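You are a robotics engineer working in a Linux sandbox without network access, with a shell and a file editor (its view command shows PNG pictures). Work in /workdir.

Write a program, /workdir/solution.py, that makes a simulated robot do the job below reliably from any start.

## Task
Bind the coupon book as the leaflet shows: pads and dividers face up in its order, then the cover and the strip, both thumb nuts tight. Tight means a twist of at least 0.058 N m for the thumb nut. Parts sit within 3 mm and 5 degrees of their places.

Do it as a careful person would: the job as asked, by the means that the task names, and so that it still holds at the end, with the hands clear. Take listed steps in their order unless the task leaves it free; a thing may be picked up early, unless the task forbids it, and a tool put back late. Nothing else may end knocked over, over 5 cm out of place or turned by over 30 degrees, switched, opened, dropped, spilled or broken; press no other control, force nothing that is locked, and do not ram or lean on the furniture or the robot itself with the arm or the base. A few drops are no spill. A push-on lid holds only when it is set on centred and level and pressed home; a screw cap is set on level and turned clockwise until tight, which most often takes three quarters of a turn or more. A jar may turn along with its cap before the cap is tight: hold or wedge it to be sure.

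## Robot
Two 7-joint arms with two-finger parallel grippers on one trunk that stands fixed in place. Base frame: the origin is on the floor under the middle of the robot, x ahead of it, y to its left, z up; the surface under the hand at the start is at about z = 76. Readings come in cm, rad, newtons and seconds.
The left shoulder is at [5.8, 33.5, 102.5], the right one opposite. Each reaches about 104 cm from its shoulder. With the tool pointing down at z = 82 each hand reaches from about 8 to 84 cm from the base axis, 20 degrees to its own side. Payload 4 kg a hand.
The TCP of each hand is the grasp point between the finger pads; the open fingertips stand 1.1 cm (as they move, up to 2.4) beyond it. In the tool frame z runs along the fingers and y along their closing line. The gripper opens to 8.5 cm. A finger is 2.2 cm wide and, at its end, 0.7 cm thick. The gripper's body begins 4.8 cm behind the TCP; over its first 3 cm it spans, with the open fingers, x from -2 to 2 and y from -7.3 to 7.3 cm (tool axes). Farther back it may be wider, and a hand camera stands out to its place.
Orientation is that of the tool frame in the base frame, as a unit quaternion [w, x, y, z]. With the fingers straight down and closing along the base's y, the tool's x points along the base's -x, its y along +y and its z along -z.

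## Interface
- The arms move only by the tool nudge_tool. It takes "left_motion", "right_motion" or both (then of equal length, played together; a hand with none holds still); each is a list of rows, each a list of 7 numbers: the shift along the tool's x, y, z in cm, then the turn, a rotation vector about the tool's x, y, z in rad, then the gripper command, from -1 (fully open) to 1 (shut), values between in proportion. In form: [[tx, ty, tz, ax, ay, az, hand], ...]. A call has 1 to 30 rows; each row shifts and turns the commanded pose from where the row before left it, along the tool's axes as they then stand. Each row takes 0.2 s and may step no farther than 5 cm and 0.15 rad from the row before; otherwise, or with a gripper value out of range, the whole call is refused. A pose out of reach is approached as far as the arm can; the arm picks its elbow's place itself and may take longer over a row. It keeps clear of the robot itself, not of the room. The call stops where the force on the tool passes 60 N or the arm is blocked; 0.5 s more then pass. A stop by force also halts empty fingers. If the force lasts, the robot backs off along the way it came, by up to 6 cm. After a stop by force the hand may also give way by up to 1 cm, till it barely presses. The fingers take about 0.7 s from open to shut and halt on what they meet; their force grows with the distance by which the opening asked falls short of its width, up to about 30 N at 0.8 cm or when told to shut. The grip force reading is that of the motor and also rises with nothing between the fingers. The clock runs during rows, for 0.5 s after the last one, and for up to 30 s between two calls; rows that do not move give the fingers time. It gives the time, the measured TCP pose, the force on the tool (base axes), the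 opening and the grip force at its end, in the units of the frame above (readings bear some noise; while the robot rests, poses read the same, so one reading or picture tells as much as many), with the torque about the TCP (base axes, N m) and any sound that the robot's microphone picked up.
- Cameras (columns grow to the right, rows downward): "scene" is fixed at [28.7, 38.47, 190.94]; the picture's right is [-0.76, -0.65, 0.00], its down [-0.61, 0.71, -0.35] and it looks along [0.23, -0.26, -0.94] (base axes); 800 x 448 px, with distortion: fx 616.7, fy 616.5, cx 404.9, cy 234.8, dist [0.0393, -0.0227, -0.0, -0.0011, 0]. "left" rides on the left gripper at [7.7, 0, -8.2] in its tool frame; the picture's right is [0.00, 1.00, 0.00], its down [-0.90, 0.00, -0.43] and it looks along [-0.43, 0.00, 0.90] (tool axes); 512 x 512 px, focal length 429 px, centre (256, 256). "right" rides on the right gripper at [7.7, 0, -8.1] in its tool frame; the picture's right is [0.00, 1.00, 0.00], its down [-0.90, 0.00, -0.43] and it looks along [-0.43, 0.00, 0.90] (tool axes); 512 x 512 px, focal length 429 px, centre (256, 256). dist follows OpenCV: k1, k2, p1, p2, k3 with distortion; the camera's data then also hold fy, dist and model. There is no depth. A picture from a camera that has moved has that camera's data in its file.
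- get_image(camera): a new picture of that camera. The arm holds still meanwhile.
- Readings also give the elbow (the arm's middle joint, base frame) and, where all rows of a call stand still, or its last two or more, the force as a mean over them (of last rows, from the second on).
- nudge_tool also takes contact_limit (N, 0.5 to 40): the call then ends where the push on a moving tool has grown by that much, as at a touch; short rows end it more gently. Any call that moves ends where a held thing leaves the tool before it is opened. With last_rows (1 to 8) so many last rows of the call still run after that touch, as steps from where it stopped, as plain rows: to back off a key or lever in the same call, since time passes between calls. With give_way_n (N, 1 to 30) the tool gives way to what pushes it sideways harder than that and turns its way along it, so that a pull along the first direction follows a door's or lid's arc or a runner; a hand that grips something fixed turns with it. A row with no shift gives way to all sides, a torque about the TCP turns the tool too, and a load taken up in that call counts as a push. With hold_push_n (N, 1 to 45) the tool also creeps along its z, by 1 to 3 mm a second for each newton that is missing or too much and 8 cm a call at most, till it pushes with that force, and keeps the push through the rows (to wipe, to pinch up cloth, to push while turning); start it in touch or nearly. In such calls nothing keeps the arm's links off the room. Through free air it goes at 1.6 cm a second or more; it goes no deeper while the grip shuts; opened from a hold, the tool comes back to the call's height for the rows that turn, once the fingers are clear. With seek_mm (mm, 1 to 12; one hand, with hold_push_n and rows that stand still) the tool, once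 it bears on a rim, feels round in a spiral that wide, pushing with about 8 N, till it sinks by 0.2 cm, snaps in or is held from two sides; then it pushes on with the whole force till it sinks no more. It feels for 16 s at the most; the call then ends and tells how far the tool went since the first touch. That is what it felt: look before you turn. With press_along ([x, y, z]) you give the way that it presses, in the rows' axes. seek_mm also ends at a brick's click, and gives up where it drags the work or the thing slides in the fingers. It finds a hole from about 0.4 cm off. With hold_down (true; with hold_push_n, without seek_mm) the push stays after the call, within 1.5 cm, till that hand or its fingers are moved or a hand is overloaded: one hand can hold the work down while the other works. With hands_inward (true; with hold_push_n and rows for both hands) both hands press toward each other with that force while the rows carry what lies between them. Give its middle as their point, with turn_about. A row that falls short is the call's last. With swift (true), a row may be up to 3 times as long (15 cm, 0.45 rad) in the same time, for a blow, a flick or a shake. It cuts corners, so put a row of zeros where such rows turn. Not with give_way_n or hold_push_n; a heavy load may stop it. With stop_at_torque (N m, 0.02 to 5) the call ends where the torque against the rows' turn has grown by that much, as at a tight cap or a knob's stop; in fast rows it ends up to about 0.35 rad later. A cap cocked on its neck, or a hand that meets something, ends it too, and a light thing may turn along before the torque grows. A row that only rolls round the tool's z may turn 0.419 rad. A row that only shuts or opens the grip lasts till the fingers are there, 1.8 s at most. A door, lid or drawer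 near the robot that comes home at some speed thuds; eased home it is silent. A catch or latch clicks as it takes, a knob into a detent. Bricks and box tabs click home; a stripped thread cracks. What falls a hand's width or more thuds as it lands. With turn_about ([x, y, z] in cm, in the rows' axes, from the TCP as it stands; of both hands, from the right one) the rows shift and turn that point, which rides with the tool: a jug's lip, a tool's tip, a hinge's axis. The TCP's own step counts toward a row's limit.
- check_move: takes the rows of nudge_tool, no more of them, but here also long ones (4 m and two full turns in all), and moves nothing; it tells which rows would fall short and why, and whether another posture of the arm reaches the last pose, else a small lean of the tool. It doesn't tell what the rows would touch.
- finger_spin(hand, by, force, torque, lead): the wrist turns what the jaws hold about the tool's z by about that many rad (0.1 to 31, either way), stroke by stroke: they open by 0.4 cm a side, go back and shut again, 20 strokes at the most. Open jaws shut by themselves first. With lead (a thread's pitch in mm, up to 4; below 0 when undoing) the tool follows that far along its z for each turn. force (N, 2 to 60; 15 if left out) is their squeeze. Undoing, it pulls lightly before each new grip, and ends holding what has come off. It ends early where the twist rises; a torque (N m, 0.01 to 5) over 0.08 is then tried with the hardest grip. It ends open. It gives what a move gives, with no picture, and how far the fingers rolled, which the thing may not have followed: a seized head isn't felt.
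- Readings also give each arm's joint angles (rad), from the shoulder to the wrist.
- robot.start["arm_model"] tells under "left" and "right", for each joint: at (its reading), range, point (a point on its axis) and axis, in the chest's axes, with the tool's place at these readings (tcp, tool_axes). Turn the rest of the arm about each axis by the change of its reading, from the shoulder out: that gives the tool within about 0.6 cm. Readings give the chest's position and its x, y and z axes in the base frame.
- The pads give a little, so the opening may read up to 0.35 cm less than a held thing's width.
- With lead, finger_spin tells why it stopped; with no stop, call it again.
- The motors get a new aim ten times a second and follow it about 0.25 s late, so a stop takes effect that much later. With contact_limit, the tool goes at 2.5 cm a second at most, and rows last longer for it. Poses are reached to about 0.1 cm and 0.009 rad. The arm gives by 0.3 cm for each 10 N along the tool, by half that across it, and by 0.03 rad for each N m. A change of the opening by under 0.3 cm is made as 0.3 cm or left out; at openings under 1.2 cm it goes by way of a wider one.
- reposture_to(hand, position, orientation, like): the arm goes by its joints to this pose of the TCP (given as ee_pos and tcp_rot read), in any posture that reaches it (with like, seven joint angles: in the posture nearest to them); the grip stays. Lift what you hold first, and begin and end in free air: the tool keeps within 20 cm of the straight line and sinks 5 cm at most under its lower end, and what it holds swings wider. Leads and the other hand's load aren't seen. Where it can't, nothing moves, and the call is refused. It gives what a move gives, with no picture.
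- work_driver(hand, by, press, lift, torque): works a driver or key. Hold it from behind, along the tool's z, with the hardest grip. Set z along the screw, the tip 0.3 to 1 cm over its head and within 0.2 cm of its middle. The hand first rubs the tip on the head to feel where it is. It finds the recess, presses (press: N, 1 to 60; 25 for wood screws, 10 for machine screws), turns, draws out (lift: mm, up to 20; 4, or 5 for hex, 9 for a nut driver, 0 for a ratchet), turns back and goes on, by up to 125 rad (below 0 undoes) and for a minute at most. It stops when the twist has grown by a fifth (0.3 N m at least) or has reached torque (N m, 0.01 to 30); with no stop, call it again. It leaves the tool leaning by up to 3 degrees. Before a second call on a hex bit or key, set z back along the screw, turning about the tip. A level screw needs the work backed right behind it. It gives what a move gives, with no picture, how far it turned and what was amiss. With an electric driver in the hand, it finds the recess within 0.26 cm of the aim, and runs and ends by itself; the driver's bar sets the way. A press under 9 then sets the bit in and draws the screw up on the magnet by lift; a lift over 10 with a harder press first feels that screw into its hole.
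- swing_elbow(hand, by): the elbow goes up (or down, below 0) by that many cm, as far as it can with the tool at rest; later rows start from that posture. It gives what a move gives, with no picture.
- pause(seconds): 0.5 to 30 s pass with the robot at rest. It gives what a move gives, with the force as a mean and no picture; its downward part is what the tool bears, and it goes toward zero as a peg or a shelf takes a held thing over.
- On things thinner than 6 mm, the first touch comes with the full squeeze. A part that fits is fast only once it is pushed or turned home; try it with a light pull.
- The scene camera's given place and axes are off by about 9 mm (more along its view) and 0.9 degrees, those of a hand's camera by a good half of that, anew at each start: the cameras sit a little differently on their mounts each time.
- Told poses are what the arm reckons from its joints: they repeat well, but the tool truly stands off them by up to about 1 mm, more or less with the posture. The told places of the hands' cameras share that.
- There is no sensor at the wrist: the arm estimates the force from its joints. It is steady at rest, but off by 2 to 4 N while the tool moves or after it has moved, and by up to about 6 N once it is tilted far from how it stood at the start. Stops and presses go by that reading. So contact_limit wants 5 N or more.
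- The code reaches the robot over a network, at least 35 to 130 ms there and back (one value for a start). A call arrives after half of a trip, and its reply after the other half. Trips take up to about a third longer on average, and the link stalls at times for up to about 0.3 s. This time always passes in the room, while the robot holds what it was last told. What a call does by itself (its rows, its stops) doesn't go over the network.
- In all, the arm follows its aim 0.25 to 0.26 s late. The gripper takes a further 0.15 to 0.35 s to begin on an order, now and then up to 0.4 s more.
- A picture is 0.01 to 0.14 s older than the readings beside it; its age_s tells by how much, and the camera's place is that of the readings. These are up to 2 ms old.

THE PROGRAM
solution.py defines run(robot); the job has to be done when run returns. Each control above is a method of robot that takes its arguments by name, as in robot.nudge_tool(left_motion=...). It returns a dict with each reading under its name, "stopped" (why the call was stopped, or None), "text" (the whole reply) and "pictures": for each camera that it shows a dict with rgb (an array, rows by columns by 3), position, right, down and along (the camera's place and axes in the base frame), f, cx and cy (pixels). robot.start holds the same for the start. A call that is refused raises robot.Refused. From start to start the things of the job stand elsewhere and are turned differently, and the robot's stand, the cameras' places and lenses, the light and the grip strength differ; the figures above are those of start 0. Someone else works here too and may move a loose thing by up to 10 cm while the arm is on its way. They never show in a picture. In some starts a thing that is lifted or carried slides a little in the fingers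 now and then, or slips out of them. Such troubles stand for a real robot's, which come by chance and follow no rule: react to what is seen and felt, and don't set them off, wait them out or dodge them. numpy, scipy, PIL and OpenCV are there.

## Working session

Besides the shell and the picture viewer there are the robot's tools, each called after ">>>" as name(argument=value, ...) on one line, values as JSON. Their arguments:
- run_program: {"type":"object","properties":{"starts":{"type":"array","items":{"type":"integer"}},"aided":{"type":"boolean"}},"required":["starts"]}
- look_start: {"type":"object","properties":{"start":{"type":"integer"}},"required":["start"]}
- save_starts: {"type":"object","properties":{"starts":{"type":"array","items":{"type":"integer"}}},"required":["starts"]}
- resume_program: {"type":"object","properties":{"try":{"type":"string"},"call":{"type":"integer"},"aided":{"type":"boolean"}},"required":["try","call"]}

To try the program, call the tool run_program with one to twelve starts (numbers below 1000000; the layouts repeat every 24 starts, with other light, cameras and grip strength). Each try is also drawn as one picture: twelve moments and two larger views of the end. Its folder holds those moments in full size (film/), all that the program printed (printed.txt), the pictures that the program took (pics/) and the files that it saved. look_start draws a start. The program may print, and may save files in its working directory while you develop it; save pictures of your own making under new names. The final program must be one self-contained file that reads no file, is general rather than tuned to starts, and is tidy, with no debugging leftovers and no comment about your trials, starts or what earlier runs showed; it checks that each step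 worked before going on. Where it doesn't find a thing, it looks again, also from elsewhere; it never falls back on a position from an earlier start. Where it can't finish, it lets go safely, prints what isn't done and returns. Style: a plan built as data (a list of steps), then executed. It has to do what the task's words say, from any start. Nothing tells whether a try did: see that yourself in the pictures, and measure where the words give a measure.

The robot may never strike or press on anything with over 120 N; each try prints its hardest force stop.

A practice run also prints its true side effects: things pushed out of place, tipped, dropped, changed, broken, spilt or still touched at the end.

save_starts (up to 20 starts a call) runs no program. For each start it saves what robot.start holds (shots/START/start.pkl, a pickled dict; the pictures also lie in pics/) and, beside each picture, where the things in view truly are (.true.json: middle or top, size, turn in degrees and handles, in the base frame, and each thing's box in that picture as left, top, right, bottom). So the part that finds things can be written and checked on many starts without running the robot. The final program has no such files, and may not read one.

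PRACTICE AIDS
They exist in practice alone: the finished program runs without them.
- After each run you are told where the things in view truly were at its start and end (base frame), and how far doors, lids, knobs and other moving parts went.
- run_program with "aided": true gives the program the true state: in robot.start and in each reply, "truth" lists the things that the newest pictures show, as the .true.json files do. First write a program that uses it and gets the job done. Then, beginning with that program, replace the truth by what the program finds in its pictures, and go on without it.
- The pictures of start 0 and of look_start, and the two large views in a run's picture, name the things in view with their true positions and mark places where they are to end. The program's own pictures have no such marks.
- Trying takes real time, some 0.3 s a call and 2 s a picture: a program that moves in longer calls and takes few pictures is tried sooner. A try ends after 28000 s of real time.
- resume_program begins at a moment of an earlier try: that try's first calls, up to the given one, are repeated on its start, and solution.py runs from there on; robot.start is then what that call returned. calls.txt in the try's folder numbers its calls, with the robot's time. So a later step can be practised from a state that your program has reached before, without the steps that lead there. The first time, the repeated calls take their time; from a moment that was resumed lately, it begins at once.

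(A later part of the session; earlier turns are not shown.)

```bash
cd /workdir; cat src/a_base.py | sed -n 1,75p; cat src/b_rig.py
```

```text
"""Binds the coupon book: threads pads, dividers, cover and strip on the posts and tightens both thumb nuts.

Lengths are in cm, poses are 4x4 matrices in the base frame. A flat part's origin is the middle of its
underside; x runs along it, y toward its holes and z out of its face. The board's x runs to the reader's
right and its y toward the leaflet.
"""
from dataclasses import dataclass, replace
from functools import lru_cache
from itertools import islice, product

import cv2
import numpy as np
from scipy.optimize import linear_sum_assignment
from scipy.spatial.transform import Rotation


# ---------------------------------------------------------------- the job

@dataclass(frozen=True)
class Part:
    name: str
    length: float
    width: float
    thick: float
    colour: tuple
    hole_y: float = 1.8
    tab: float = 0.0
    spine: tuple = None
    daisy: tuple = None


def pad(shade, colour):
    return Part(shade + " pad", 12.0, 5.4, 0.6, colour, daisy=CREAM)


def divider(shade, colour):
    return Part(shade + " divider", 12.0, 5.4, 0.15, colour, tab=1.2)


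# Colours are red, green and blue against the grey board, scaled so that the greatest is 1.
PURPLE, CREAM, BRASS = (0.83, 0.64, 1.0), (1.0, 0.93, 0.86), (1.0, 0.74, 0.28)
BACK = Part("back cover", 12.4, 5.6, 0.3, PURPLE)
COVER = Part("front cover", 12.4, 5.6, 0.25, (1.0, 0.88, 0.83), spine=PURPLE)
PANEL, PANEL_Y = Part("floral panel", 11.8, 3.8, COVER.thick, COVER.colour), -0.7
STRIP = Part("binding strip", 10.8, 1.5, 0.3, BRASS, hole_y=0.0)
LAYERS = [
    pad("blue", (0.41, 0.71, 1.0)), divider("teal", (0.46, 1.0, 0.91)),
    pad("green", (0.63, 1.0, 0.46)), divider("brown", (1.0, 0.77, 0.52)),
    pad("yellow", (1.0, 0.9, 0.35)), divider("red", (1.0, 0.35, 0.34)),
    pad("orange", (1.0, 0.56, 0.19)), divider("white", (1.0, 0.97, 0.93)),
    pad("pink", (1.0, 0.6, 0.67)), COVER, STRIP,
]
PARTS = [BACK] + LAYERS
CARDS = PARTS[:-1]

HOLE_X, HOLE_RADIUS = 4.0, 0.3
POST_RADIUS, POST_HEIGHT = 0.225, 5.4
NUT_RADIUS, NUT_HEIGHT, NUT_SHOULDER, NUT_TOP_RADIUS, NUT_BORE = 0.8, 1.2, 0.9, 0.6, 0.3
NUT_ENTRY, NUT_PITCH, TIGHT_TWIST = POST_HEIGHT - 0.4, 0.08, 0.058
BOARD_LENGTH, BOARD_WIDTH, BOARD_TOP = 86.0, 26.0, 76.6
RAIL_HEIGHT, RAIL_WIDTH, RAIL_GAUGE = 0.8, 0.7, 5.2

HANDS = ("left", "right")
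SIDES = {-1: "left", 1: "right"}
FULL_OPENING = 8.52
UPPER_ARM, FOREARM, WRIST_LENGTH = 42.1, 31.4, 30.95
ARM_SPAN = (26.0, 72.8)


class Trouble(Exception):
    """A step did not work out."""


# ---------------------------------------------------------------- geometry



# ---------------------------------------------------------------- the arms

def split_lean(tool):
    """A tool's orientation as a lean away from straight down (a rotation vector) and a yaw in degrees."""
    axis = np.cross(-UP, tool[:3, 2])
    lean = axis / max(np.linalg.norm(axis), 1e-9) * np.arccos(np.clip(-tool[2, 2], -1, 1))
    return lean, heading(twist(np.r_[0, 0, 0, -lean]) @ tool)


def between(start, goal, yaw_change, stride, swing):
    """Poses from start to goal, at most stride cm and swing degrees apart."""
    (lean0, yaw0), (lean1, yaw1) = split_lean(start), split_lean(goal)
    if yaw_change is None:
        yaw_change = wrap(yaw1 - yaw0)
    angle = abs(yaw_change) + np.degrees(np.linalg.norm(lean1 - lean0))
    travel = goal[:3, 3] - start[:3, 3]
    count = int(max(1, np.ceil(np.linalg.norm(travel) / stride), np.ceil(angle / swing)))
    return [twist(np.r_[start[:3, 3] + t * travel, lean0 + t * (lean1 - lean0)])
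            @ turn("z", yaw0 + t * yaw_change) @ FLIP for t in np.arange(1, count + 1) / count]


def postures(corners, step):
    """Joint angles along a way through these corners, at most step apart."""
    return [angles for a, b in zip(corners, corners[1:]) for angles in np.linspace(a, b, 2 + int(np.abs(b - a).max() / step))[1:]]


class Arm:
    """One arm: its readings, the pose it was last told, and its moves."""

    def __init__(self, rig, name):
        self.rig, self.name = rig, name
        start = rig.robot.start
        chest = pose(np.transpose(start["chest axes"]), start["chest position"])
        model = start["arm_model"][name]
        self.joints = list(zip(model["at"], apply(chest, model["point"]), unit(np.array(model["axis"])) @ chest[:3, :3].T))
        self.model_tool = chest @ pose(Rotation.from_matrix(np.transpose(model["tool_axes"])).as_matrix(), model["tcp"])
        self.shoulder, self.sense = self.joints[1][1], np.sign(self.joints[0][2][2])
        self.aim, self.settled = self.tool, 1
        self.opening = self.read("width")
        self.mount = invert(self.tool) @ camera_pose(start["pictures"][name])
        self.mount_error = np.eye(4)
        self.calibrated = False
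        self.load = np.zeros((0, 3))

    def read(self, what):
        return self.rig.reading[f"{self.name}_{what}"]

    @property
    def tool(self):
        return pose(Rotation.from_quat(np.roll(self.read("tcp_rot"), -1)).as_matrix(), self.read("ee_pos"))

    def tool_at(self, angles):
        moved_by = np.eye(4)
        for angle, (at, point, axis) in zip(angles, self.joints):
            moved_by = moved_by @ twist(np.r_[point, (angle - at) * axis]) @ shift(*-point)
        return moved_by @ self.model_tool

    def is_twisted(self):
        """Whether the wrist is bent backward or the upper arm is wound up."""
        angles = self.read("joint angles")
        return angles[5] < 0 or abs(angles[0] + angles[2]) > 3.3

    def wrist_offset(self, tool):
        return tool[:3, 3] - WRIST_LENGTH * tool[:3, 2] - self.shoulder

    def reach_to_spare(self, tool):
        distance = np.linalg.norm(self.wrist_offset(tool))
        return min(distance - ARM_SPAN[0], ARM_SPAN[1] - distance)

    def winding(self, tool):
        """Degrees between the camera's side of the hand and the way from the shoulder to the wrist."""
        return wrap(split_lean(tool)[1] - bearing(self.wrist_offset(tool)))

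    def forearm(self, tool):
        """The forearm's direction, with the elbow up."""
        offset = self.wrist_offset(tool)
        span = np.linalg.norm(offset)
        droop = np.arccos(np.clip((span ** 2 + FOREARM ** 2 - UPPER_ARM ** 2) / (2 * span * FOREARM), -1, 1))
        return twist(np.r_[0, 0, 0, droop * unit(np.cross(UP, offset))])[:3, :3] @ unit(offset)

    def wrist_bend(self, tool):
        return np.degrees(np.arccos(np.clip(self.forearm(tool) @ tool[:3, 2], -1, 1)))

    def bends_down(self, tool):
        """Whether the wrist bends downward or sideways from the forearm, well away from straight."""
        forearm = self.forearm(tool)
        downward = unit(forearm[2] * forearm - UP)
        return tool[:3, 2] @ downward > -0.15 and self.wrist_bend(tool) > 30

    def skeleton(self, tool):
        """Points along the arm from its foot to the gripper's flange."""
        wrist = self.shoulder + self.wrist_offset(tool)
        joints = [self.shoulder - 25 * UP, self.shoulder, wrist - FOREARM * self.forearm(tool), wrist, apply(tool, (0, 0, -15))]
        return np.vstack([np.linspace(a, b, 9) for a, b in zip(joints, joints[1:])])

    def reaches(self, tool, spare=0.0, bend=35):
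        return self.reach_to_spare(tool) >= spare and abs(self.winding(tool)) < 135 and bend < self.wrist_bend(tool) < 110

    def within_reach(self, tool):
        """The pose, drawn toward the shoulder or pushed from it as far as the arm's span asks."""
        offset = self.wrist_offset(tool)
        span = np.clip(np.linalg.norm(offset), *ARM_SPAN)
        outward = np.sqrt(max(span ** 2 - offset[2] ** 2, 100))
        return shift(*unit(offset[:2]) * outward - offset[:2]) @ tool

    def yaw_change(self, goal):
        """The turn to the goal that keeps the wrist's last joint off its stops."""
        now = self.winding(self.aim)
        now += 360 * round((self.sense * np.degrees(self.read("joint angles")[6]) - now) / 360)
        change = wrap(split_lean(goal)[1] - split_lean(self.aim)[1])
        return change + 360 * round((self.winding(goal) - now - change) / 360)

    def rows(self, poses, openings):
        """The rows that lead through the poses, rounded as the robot takes them, and where they end."""
        at, rows = self.aim, []
        for goal, opening in zip(poses, np.broadcast_to(openings, len(poses))):
            step = invert(at) @ goal
            six = np.r_[np.round(step[:3, 3], 2), np.round(rotation_vector(step), 3)]
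            rows.append([*six.tolist(), float(np.clip(1 - 2 * opening / FULL_OPENING, -1, 1))])
            at = at @ twist(six)
        return rows, at

    def can_follow(self, poses):
        sparse = poses[::-1][::-(-len(poses) // 30)][::-1]
        try:
            reply = self.rig.robot.check_move(**{self.name + "_motion": self.rows(sparse, self.opening)[0]})
        except self.rig.robot.Refused:
            return False
        return not any("short" in key for key in reply)

    def follow(self, poses, opening=None, **options):
        """Moves through the poses, with one opening or one for each; tells whether the hand got to the last."""
        openings = np.broadcast_to(self.opening if opening is None else opening, len(poses))
        self.opening = float(openings[-1])
        for first in range(0, len(poses), 30):
            rows, self.aim = self.rows(poses[first:first + 30], openings[first:first + 30])
            self.rig.call("nudge_tool", **{self.name + "_motion": rows}, **options)
            distance, angle = gap(self.aim, self.tool)
            if self.rig.reading["stopped"] or distance > 0.6 or angle > 3:
                self.resume_here()
                return False
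        self.settled += 1
        self.aim = self.aim @ twist(self.lag() / min(self.settled, 8))
        return True

    def lag(self):
        error = invert(self.aim) @ self.tool
        return np.r_[error[:3, 3], rotation_vector(error)]

    def resume_here(self):
        self.aim, self.settled = self.tool, 1

    def line(self, goal, stride=2.0, opening=None, **options):
        return self.follow(between(self.aim, goal, None, stride, 6), opening, **options)

    def rise(self, height):
        """Goes straight up, however hard the hand was pressing."""
        top = self.tool[2, 3] + height
        for _ in range(3):
            self.resume_here()
            way = between(self.aim, shift(z=top - self.aim[2, 3]) @ self.aim, None, 1.0, 6)
            self.follow([self.within_reach(tool) for tool in way])
            if self.rig.reading["stopped"] or self.tool[2, 3] > top - 0.7:
                return

    def rolled(self, degrees, stride, start=None):
        """Poses that turn the tool about its own axis, clockwise for a thing that it points at."""
        count = int(np.ceil(abs(degrees) / stride))
        return [(self.aim if start is None else start) @ turn("z", degrees * k / count) for k in range(1, count + 1)]

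    def press(self, poses, force, **options):
        """Moves through the poses while pushing straight down."""
        self.follow(poses, hold_push_n=force, press_along=(-self.aim[2, :3]).round(3).tolist(), **options)
        self.resume_here()

    def grip(self, opening):
        self.opening = opening
        rows = self.rows([self.aim], opening)[0]
        self.rig.call("nudge_tool", **{self.name + "_motion": rows})

    def holds(self, width):
        return abs(self.read("width") - width + 0.1) < 0.35 and self.read("grip_force") > 6

    def plain_angles(self, tool):
        swivel, roll = self.sense * np.radians([bearing(self.wrist_offset(tool)), self.winding(tool)])
        return np.array([swivel, 0.5, 0, 1.4, 0, 1.2, roll])

    def reposture(self, goal, like):
        orientation = np.roll(Rotation.from_matrix(goal[:3, :3]).as_quat(), 1)
        done = self.rig.call("reposture_to", hand=self.name, position=goal[:3, 3].tolist(),
                             orientation=orientation.tolist(), like=like.tolist())
        self.resume_here()
        distance, angle = gap(self.tool, goal)
        return done and distance < 1 and angle < 4

    def resting_pose(self):
        outward = np.sign(self.shoulder[1])
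        return shift(*self.shoulder + (20, 20 * outward, 7)) @ turn("z", 45 + 45 * outward) @ FLIP

    def is_resting(self):
        return np.linalg.norm(self.read("ee_pos") - self.resting_pose()[:3, 3]) < 3

    def look(self):
        picture = self.rig.robot.get_image(camera=self.name)["pictures"][self.name]
        return View(picture, self)


class Rig:
    def __init__(self, robot):
        self.robot, self.reading = robot, robot.start
        self.arms = [Arm(self, name) for name in HANDS]

    def other(self, arm):
        return self.arms[arm is self.arms[0]]

    def call(self, control, **arguments):
        """Makes a call that moves; after a refusal the readings are taken afresh."""
        try:
            self.reading = getattr(self.robot, control)(**arguments)
            return True
        except self.robot.Refused:
            self.reading = self.robot.pause(seconds=0.5)
            return False
```

```bash
cd /workdir; cat src/z_dev.py | sed -n 1,108p; ls runs | tail -30; for r in 011 012 014; do for d in runs/${r}_*; do echo == $d; cut -c1-260 $d/printed.txt | tail -30; done; done
```

```text
# ================================================================ DEV
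import pickle, time, traceback
np.set_printoptions(precision=2, suppress=True, linewidth=220)
_out = open("dev.txt", "w")
import builtins
say = builtins.print
def print(*a, **k):
    k.pop("file", None); builtins.print(*a, file=_out, flush=True, **k)
    if str(a[0]).startswith(("While", "Not done", "The coupon")): say(*a)
DEV = dict(log=[], tag="", truth=[], calls=0)
def dev_look(self):
    reply = self.rig.robot.get_image(camera=self.name)
    DEV["calls"] += 1
    picture = reply["pictures"][self.name]
    DEV["truth"] = reply.get("truth", [])
    who = [f.name for f in traceback.extract_stack()[:-1] if f.name not in ("look", "look_at", "<listcomp>", "<genexpr>", "dev", "<lambda>", "wrapped")][-1]
    reading = {k: v for k, v in self.rig.reading.items() if k not in ("pictures", "text", "arm_model")}
    light = {k: (cv2.imencode(".png", v)[1] if k == "rgb" else v) for k, v in picture.items()}
    B = DEV.get("binder")
    state = B and pickle.dumps(dict(board=B.desk.board, places={p.name: v for p, v in B.desk.places.items()}, rails=B.desk.rails, nuts=B.desk.nuts, stacked=len(B.desk.stacked), nuts_on=B.desk.nuts_on, astray=[p.name for p in B.desk.astray], hold=B.held and B.held.hold, errors=[a.mount_error for a in B.rig.arms], call=DEV["calls"]))
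    DEV["log"].append(dict(tag=DEV["tag"] + ":" + who, hand=self.name, picture=light, reading=reading, truth=DEV["truth"], error=self.mount_error.copy(), state=state))
    print(f"   [pic {len(DEV['log']) - 1} {who} t{self.rig.reading['time_s']}]")
    return View(picture, self)
T0 = time.time()
def dev_call(self, control, **arguments):
    if time.time() - T0 > DEV.get("limit", 6600): raise RuntimeError("out of real time")
    DEV["calls"] += 1
    try:
        self.reading = getattr(self.robot, control)(**arguments); ok = True
    except self.robot.Refused as e:
        print("   REFUSED", control, str(e)[:200]); self.reading = self.robot.pause(seconds=0.5); ok = False
    r = self.reading
    hand = "left" if "left_motion" in arguments or arguments.get("hand") == "left" else "right"
    sound = [l for l in r["text"].split("\n") if "sound" in l.lower()]
    if r["stopped"] or sound or control != "nudge_tool" or DEV.get("verbose"):
        print("   call", control, hand, len(arguments.get(hand + "_motion", [])), np.array(r[hand + "_ee_pos"]), "F", r[hand + "_wrist_force"], "w", r[hand + "_width"], r[hand + "_grip_force"], "q", np.round(r[hand + "_joint angles"], 1), "t", r["time_s"], str(r["stopped"])[:90], sound)
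    return ok
Arm.look, Rig.call = dev_look, dev_call
def spy(owner, name, after):
    inner = getattr(owner, name)
    def wrapped(*a, **k):
        result = inner(*a, **k); after(result, *a, **k); return result
    setattr(owner, name, wrapped)
def _can(ok, self, poses):
    if not ok and DEV.get("last_cannot") != tuple(poses[-1][:3, 3].round(1)):
        DEV["last_cannot"] = tuple(poses[-1][:3, 3].round(1)); print("   cannot follow", self.name, self.aim[:3, 3], "->", poses[-1][:3, 3], "wind %.0f %.0f" % (self.winding(self.aim), self.winding(poses[-1])), "spare %.1f" % self.reach_to_spare(poses[-1]), np.round(self.read("joint angles"), 1))
spy(Arm, "can_follow", _can)
def _follow(ok, self, poses, *a, **k):
    if not ok and not self.rig.reading["stopped"]: print("   fell short", self.name, gap(self.tool, poses[-1]), np.round(self.read("joint angles"), 1))
spy(Arm, "follow", _follow)
def tdiff(name, P):
    for t in DEV["truth"]:
        if all(w in t["name"] for w in name.split()) and np.linalg.norm(P[:2, 3] - t["centre"][:2]) < 9:
            tab = 1.2 * ("divider" in name); T = shift(*t["centre"][:2], t["foot_top_z"][0]) @ turn("z", t["yaw"]) @ shift(-tab / 2); L = invert(T) @ P
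            return f" vs truth {L[:3, 3]} yaw {heading(L):.1f} tilt {slope(P):.1f}/{t['tilt']}"
    return ""
_fit = fit
def fit(*a, **k):
    DEV["fit"] = f = _fit(*a, **k); return f
def sup(): return "support %.2f sight %.2f" % (DEV["fit"].support, DEV["fit"].in_sight)
def _book(ok, self, views, *a):
    d = invert(DEV.get("book", self.desk.book)) @ self.desk.book; DEV["book"] = self.desk.book; DEV["fit"] = judge(self.desk.shape(BACK), self.desk.book, views, HOLE_PLAY)
    print("   book", ok, sup(), "moved", d[:2, 3], "%.2f" % heading(d), tdiff("back cover", self.desk.book))
spy(Scout, "follow_book", _book)
_fih = Binder.find_in_hand
def fih(self, grasp, shape, leeway, view, what, *a):
    before = grasp.hold
    try: P = _fih(self, grasp, shape, leeway, view, what, *a); DEV["fit"] = judge(shape, P, [view])
    finally: print("   in hand", sup())
    d = before @ invert(grasp.hold); print("      change", d[:3, 3], np.degrees(rotation_vector(d)), tdiff(what, P)); return P
Binder.find_in_hand = fih
def _appr(g, self, *a): 
    ax = g.hold[:3, 2]; print(f"   grasp {g.arm.name} x{g.hold[0,3]+ax[0]*2:.1f} s{split_lean(g.hold)[1]:.0f} t{np.degrees(np.arcsin(ax[0])):.0f} r{np.degrees(np.arcsin(ax[1])):.0f} o{overhang(g.hold, g.width):.2f}")
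spy(Binder, "approach", _appr)
def _spot(f, self, part, placed, views, radius, leeway):
    if leeway is SETTLED: print("   spot", f and ("%.2f sight %.2f" % (f.support, f.in_sight), (invert(placed) @ f.pose)[:3, 3], "discord %.2f" % discord(part, f.pose, views), tdiff(part.name, f.pose)))
spy(Scout, "spot", _spot)
def _seat(ok, self, part):
    e = invert(self.seat(part)) @ self.places[part]
    if abs(e[:2, 3]).max() < 4: print("   seated", ok, e[:3, 3], np.degrees(rotation_vector(e)), sup(), tdiff(part.name, self.places[part]))
spy(Desk, "is_seated", _seat)
def _rec(ok, self, part, *a): print("   recognise", part.name, ok, ok and (self.desk.places[part][:3, 3], tdiff(part.name, self.desk.places[part])))
spy(Scout, "recognise", _rec)
def nuts_truth(): return [(t["centre"], t["yaw"], t["tilt"]) for t in DEV["truth"] if "nut" in t["name"] or "back" in t["name"]]
spy(Scout, "nut_on_post", lambda h, self, side, view: print("   nut on post", h, sup(), nuts_truth()))
spy(Binder, "twists", lambda r, self, arm, *a: print("   twists mean %.3f sd %.3f" % (np.mean(r), np.std(r)), arm.read("grip_force"), arm.read("ee_pos"), self.rig.other(arm).read("wrist_force"), "real %.0f" % (time.time() - T0)))
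def _wind(r, self, arm, side, *a):
    print("   stroke %.0f" % arm.winding(arm.tool), arm.read("ee_pos"), np.round(arm.read("joint angles"), 1), "nut %.2f" % self.desk.nuts_on[side], arm.read("grip_force"), "M", arm.read("moment")[2], self.rig.other(arm).read("wrist_force")[2], self.rig.other(arm).read("ee_pos"), "t", self.rig.reading["time_s"], "real %.0f" % (time.time() - T0))
spy(Binder, "stroke", _wind)
spy(Arm, "press", lambda r, self, *a, **k: print("   pressed", self.name, self.read("ee_pos"), self.read("wrist_force")))
spy(Arm, "grip", lambda r, self, o: self.read("grip_force") > 5 and print("   grip %.2f" % o, self.read("width"), self.read("grip_force"), self.read("wrist_force")))
spy(Binder, "let_go", lambda r, self, g: g.width < 2 and print("   let go at", (g.arm.tool @ invert(g.hold))[:3, 3]))
_perform = perform
def perform(binder, step):
    DEV["binder"], DEV["tag"] = binder, step.what; t0 = time.time()
    print("==", step.what, "t", binder.rig.reading["time_s"])
    ok = _perform(binder, step); print("   real %.0f s" % (time.time() - t0))
    if step.action == "tighten" and ok:
        arm = binder.rig.arms[0] if not binder.rig.arms[0].is_resting() else binder.rig.arms[1]; arm.look(); print("   after", nuts_truth())
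    return ok
def dev_save(robot, **more):
    pickle.dump(dict(start=DEV.get("start") or dict(robot.start), log=DEV["log"], **more), open("log.pkl", "wb"))
_run = run
def run(robot):
    try: _run(robot)
    except Exception: print(traceback.format_exc()); say("CRASH", traceback.format_exc()[-300:])
    dev_save(robot)
028_start20
028_start21
028_start22
028_start23
028_start3
028_start8
029_start1
029_start10
029_start13
029_start15
029_start16
029_start17
029_start20
029_start22
029_start5
029_start8
030_start1
030_start10
031_start0
031_start13
031_start16
031_start17
031_start18
031_start19
031_start21
031_start22
031_start4
031_start5
031_start8
031_start9
== runs/011_start14
fingers rolled: 6.301
strokes: 4
   TRUTH [{'name': 'thumb nut', 'centre': [45.9, 44.7, 82.0], 'yaw': 146.0, 'tilt': 0, 'foot_top_z': [81.3, 82.6]}, {'name': 'thumb nut', 'centre': [46.1, 50.9, 77.2], 'yaw': 54.0, 'tilt': 0, 'foot_top_z': [76.6, 77.8]}, {'name': 'back cover', 'centre': [44.0,
spin l [45.82 44.81 83.57]  F [-0.7, -0.5, -0.2] M [0.1, -0.15, 0.03] w 2.49 0.0 stop the twist at the wrist rose to the torque asked for q [-0.65  0.6  -0.52  1.91  0.46  0.74  1.69]  t 378.1
   EXTRA {'fingers rolled': 2.897, 'strokes': 4}
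time_s: 378.1
left_ee_pos: [45.82, 44.81, 83.57]
left_tcp_rot: [0.008, -0.607, 0.794, 0.005]
left_wrist_force: [-0.7, -0.5, -0.2]
left_mean force: [-0.89, -0.41, 0.02]
left_moment: [0.1, -0.15, 0.03]
left_width: 2.49
left_grip_force: 0.0
left_joint angles: [-0.646, 0.599, -0.525, 1.911, 0.457, 0.74, 1.689]
left_elbow: [24.3, 47.59, 137.39]
right_ee_pos: [29.96, -44.98, 110.0]
right_tcp_rot: [0.0, 0.0, 1.0, 0.0]
right_wrist_force: [-0.2, -1.2, 0.1]
right_mean force: [-0.17, -1.21, 0.09]
right_moment: [0.07, 0.06, -0.01]
right_width: 8.52
right_grip_force: 0.1
right_joint angles: [1.073, -0.428, 1.035, 1.808, 0.365, 1.562, 3.056]
right_elbow: [-1.3, -48.29, 141.02]
chest position: [-0.01, 0.0, 102.48]
chest axes: [[1.0, 0.0, 0.0], [0.0, 1.0, 0.0], [0.0, 0.0, 1.0]]
fingers rolled: 2.897
strokes: 4
stopped: the twist at the wrist rose to the torque asked for
   TRUTH [{'name': 'thumb nut', 'centre': [45.8, 44.6, 81.9], 'yaw': -47.0, 'tilt': 0, 'foot_top_z': [81.3, 82.6]}, {'name': 'thumb nut', 'centre': [46.1, 50.9, 77.2], 'yaw': 54.0, 'tilt': 0, 'foot_top_z': [76.6, 77.8]}, {'name': 'back cover', 'centre': [43.2,
== runs/012_start14
still [46.24, 44.91, 84.42] F [-1.0, -0.8, 0.0] M [-0.02, 0.11, 0.0] w 1.59 18.5 q7 -0.88 yaw 90.2 None None 246.8
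press [46.3, 44.92, 84.43] F [-4.6, -1.9, 10.6] M [-0.15, 0.06, -0.01] w 1.59 18.7 q7 -0.878 yaw 90.2 None None 247.7
turn [46.29, 44.91, 84.33] F [-1.8, -0.2, -0.1] M [0.25, 0.06, 0.09] w 1.56 18.8 q7 -0.618 yaw 71.3 stopped in row 3 (left hand): the torque grew by the amount asked; the commanded pose is now the measured one None 249.1
   TRUTH [('thumb nut', [46.3, 44.9, 82.2], 125.0, 1, [81.6, 82.8]), ('back cover', [44.4, 40.9, 79.3], -90.0, 1, [76.6, 82.1])]
more [46.31, 44.94, 84.26] F [-2.9, 0.1, 8.5] M [-0.12, 0.36, 0.21] w 1.56 19.3 q7 -0.536 yaw 65.6 None None 250.6
   TRUTH [('thumb nut', [46.3, 44.9, 82.2], 120.0, 1, [81.6, 82.8]), ('back cover', [44.5, 40.9, 79.3], -90.0, 1, [76.6, 82.1])]
more [46.36, 44.96, 84.24] F [-3.4, -1.1, 8.4] M [0.01, 0.03, 0.15] w 1.56 18.6 q7 -0.456 yaw 60.0 None None 252.1
   TRUTH [('thumb nut', [46.3, 44.9, 82.2], 115.0, 1, [81.6, 82.8]), ('back cover', [44.5, 40.9, 79.4], -90.0, 1, [76.6, 82.1])]
more [46.31, 44.96, 84.2] F [-4.4, -1.1, 11.5] M [0.34, 0.03, 0.13] w 1.56 19.4 q7 -0.375 yaw 54.3 None None 253.5
   TRUTH [('thumb nut', [46.3, 44.9, 82.2], 110.0, 1, [81.6, 82.8]), ('back cover', [44.5, 40.9, 79.3], -90.0, 1, [76.6, 82.1])]
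more [46.28, 44.96, 84.18] F [-4.1, 0.2, 10.1] M [0.04, -0.04, -0.08] w 1.56 19.2 q7 -0.298 yaw 48.7 None None 255.0
   TRUTH [('thumb nut', [46.3, 44.9, 82.2], 105.0, 0, [81.6, 82.8]), ('back cover', [44.5, 40.9, 79.3], -90.0, 0, [76.6, 82.1])]
more [46.3, 44.97, 84.15] F [-3.6, 0.6, 10.3] M [0.17, -0.01, -0.02] w 1.56 18.9 q7 -0.218 yaw 42.9 None None 256.4
   TRUTH [('thumb nut', [46.3, 44.9, 82.2], 100.0, 0, [81.6, 82.8]), ('back cover', [44.5, 40.9, 79.3], -90.0, 0, [76.6, 82.1])]
more [46.35, 44.99, 84.12] F [-3.7, 0.0, 10.3] M [0.03, 0.28, 0.0] w 1.56 18.9 q7 -0.138 yaw 37.1 None None 257.9
   TRUTH [('thumb nut', [46.4, 44.9, 82.2], 94.0, 0, [81.6, 82.8]), ('back cover', [44.5, 40.9, 79.3], -90.0, 0, [76.6, 82.1])]
== runs/014_start14
   TRUTH [('thumb nut', [46.2, 44.9, 82.2], 141.0, 0, [81.6, 82.8]), ('back cover', [44.4, 40.9, 79.3], -90.0, 0, [76.6, 82.0])]
spin 6.3 0.07 [46.45, 44.98, 84.32] F [-1.4, -0.3, -0.2] [-0.6, -0.2, 9.7] w 2.49 0.1 q7 1.557 yaw -91.1 None ['time_s: 283.2', 'fingers rolled: 6.301', 'strokes: 3']
   TRUTH [('thumb nut', [46.5, 44.8, 82.1], 142.0, 0, [81.5, 82.7]), ('back cover', [44.6, 40.9, 79.3], -91.0, 0, [76.6, 82.0])]
spin 6.3 0.07 [46.44, 45.01, 84.2] F [-1.0, -0.3, -0.7] [-1.4, -0.6, 9.6] w 2.49 0.1 q7 1.55 yaw -92.4 None ['time_s: 315.5', 'fingers rolled: 6.301', 'strokes: 4']
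   TRUTH [('thumb nut', [46.4, 44.9, 82.0], 143.0, 0, [81.4, 82.7]), ('back cover', [44.6, 40.9, 79.3], -91.0, 0, [76.6, 82.0])]
spin 5 0.07 [46.37, 45.01, 84.06] F [-1.6, -0.3, -0.4] [-1.3, 0.1, 9.5] w 2.49 0.1 q7 3.023 yaw 161.6 None ['time_s: 336.8', 'fingers rolled: 4.992', 'strokes: 3']
   TRUTH [('thumb nut', [46.4, 44.9, 82.0], -142.0, 0, [81.4, 82.6]), ('back cover', [44.6, 40.9, 79.3], -91.0, 0, [76.6, 82.0])]
REF the controller broke the call off; the robot may have moved
spin 3 0.02 [46.27, 45.08, 84.06] F [-0.4, 0.1, -0.3] [-1.2, -0.3, 2.0] w 1.56 29.1 q7 2.787 yaw 178.1 None ['time_s: 363.1']
   TRUTH [('thumb nut', [46.3, 45.0, 81.9], 55.0, 0, [81.3, 82.6]), ('back cover', [44.5, 41.0, 79.3], -90.0, 0, [76.6, 82.0])]
spin 3 0.03 [46.22, 45.12, 83.99] F [-0.9, -0.9, -0.8] [-1.4, 0.0, 2.3] w 2.49 0.0 q7 2.67 yaw -174.1 None ['time_s: 388.3', 'fingers rolled: 3.002', 'strokes: 3']
   TRUTH [('thumb nut', [46.2, 45.0, 81.9], -116.0, 0, [81.3, 82.5]), ('back cover', [44.4, 41.0, 79.3], -90.0, 0, [76.6, 82.0])]
spin 3 0.045 [46.11, 45.16, 83.95] F [-0.2, 0.3, 1.3] [-1.2, -0.2, 2.3] w 2.49 0.1 q7 2.553 yaw -166.0 None ['time_s: 412.2', 'fingers rolled: 3.002', 'strokes: 3']
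   TRUTH [('thumb nut', [46.1, 45.1, 81.9], 73.0, 0, [81.2, 82.5]), ('back cover', [44.4, 41.0, 79.3], -89.0, 0, [76.6, 82.0])]
spin 3 0.06 [46.11, 45.18, 83.86] F [-0.2, 0.5, 0.0] [-1.4, -0.4, 2.9] w 2.49 0.1 q7 2.445 yaw -158.3 None ['time_s: 436.0', 'fingers rolled: 3.002', 'strokes: 3']
   TRUTH [('thumb nut', [46.1, 45.1, 81.8], -98.0, 0, [81.2, 82.5]), ('back cover', [44.4, 41.1, 79.3], -89.0, 0, [76.6, 82.0])]
spin 3 0.075 [46.1, 45.21, 83.81] F [-0.4, -0.3, -0.8] [-1.2, -0.4, 3.2] w 2.49 0.0 q7 2.335 yaw -150.3 None ['time_s: 459.5', 'fingers rolled: 3.002', 'strokes: 3']
   TRUTH [('thumb nut', [46.3, 45.2, 81.8], 90.0, 0, [81.2, 82.4]), ('back cover', [44.5, 41.2, 79.3], -90.0, 0, [76.6, 82.0])]
spin 3 0.1 [46.12, 45.33, 83.81] F [0.2, 0.4, -1.1] [-1.2, -0.7, 3.1] w 2.49 0.1 q7 2.22 yaw -142.6 None ['time_s: 483.9', 'fingers rolled: 3.002', 'strokes: 3']
   TRUTH [('thumb nut', [46.1, 45.3, 81.8], -81.0, 0, [81.1, 82.4]), ('back cover', [44.4, 41.2, 79.3], -89.0, 0, [76.6, 82.0])]
spin 3 0.13 [46.07, 45.31, 83.7] F [-0.4, 0.8, -0.1] [-1.3, -0.7, 3.4] w 2.49 0.1 q7 2.958 yaw 165.5 None ['time_s: 501.0', 'fingers rolled: 3.002', 'strokes: 2']
   TRUTH [('thumb nut', [46.1, 45.2, 81.7], 107.0, 0, [81.1, 82.3]), ('back cover', [44.4, 41.2, 79.3], -89.0, 0, [76.6, 82.0])]
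spin 3 0.17 [45.96, 45.3, 83.69] F [-0.6, 0.5, -0.6] [-1.5, -0.6, 3.7] w 2.49 0.0 q7 2.843 yaw 173.3 None ['time_s: 525.0', 'fingers rolled: 3.002', 'strokes: 3']
   TRUTH [('thumb nut', [46.0, 45.3, 81.7], -63.0, 0, [81.1, 82.3]), ('back cover', [44.3, 41.2, 79.3], -89.0, 0, [76.6, 82.0])]
spin 3 0.22 [45.97, 45.23, 83.68] F [-0.6, -0.8, 0.3] [-1.3, -0.5, 3.8] w 2.49 0.2 q7 2.719 yaw -178.4 None ['time_s: 550.8', 'fingers rolled: 3.002', 'strokes: 3']
   TRUTH [('thumb nut', [46.3, 45.2, 81.7], -153.0, 0, [81.0, 82.3]), ('back cover', [44.5, 41.2, 79.3], -91.0, 0, [76.6, 82.0])]
spin 3 0.3 [46.08, 44.97, 83.7] F [-0.9, 0.2, -0.1] [-1.0, -1.1, 3.9] w 2.49 0.1 q7 2.601 yaw -170.3 None ['time_s: 577.4', 'fingers rolled: 3.002', 'strokes: 3']
   TRUTH [('thumb nut', [46.5, 45.0, 81.7], -155.0, 0, [81.0, 82.3]), ('back cover', [44.5, 41.1, 79.3], -93.0, 0, [76.6, 82.0])]
spin 3 0.45 [46.22, 44.97, 83.73] F [-1.5, -0.9, 0.2] [-0.8, -1.4, 3.3] w 2.49 0.0 q7 2.475 yaw -162.2 None ['time_s: 601.1', 'fingers rolled: 3.002', 'strokes: 3']
   TRUTH [('thumb nut', [46.5, 45.0, 81.7], -156.0, 0, [81.0, 82.3]), ('back cover', [44.4, 41.2, 79.3], -94.0, 0, [76.6, 82.0])]
```

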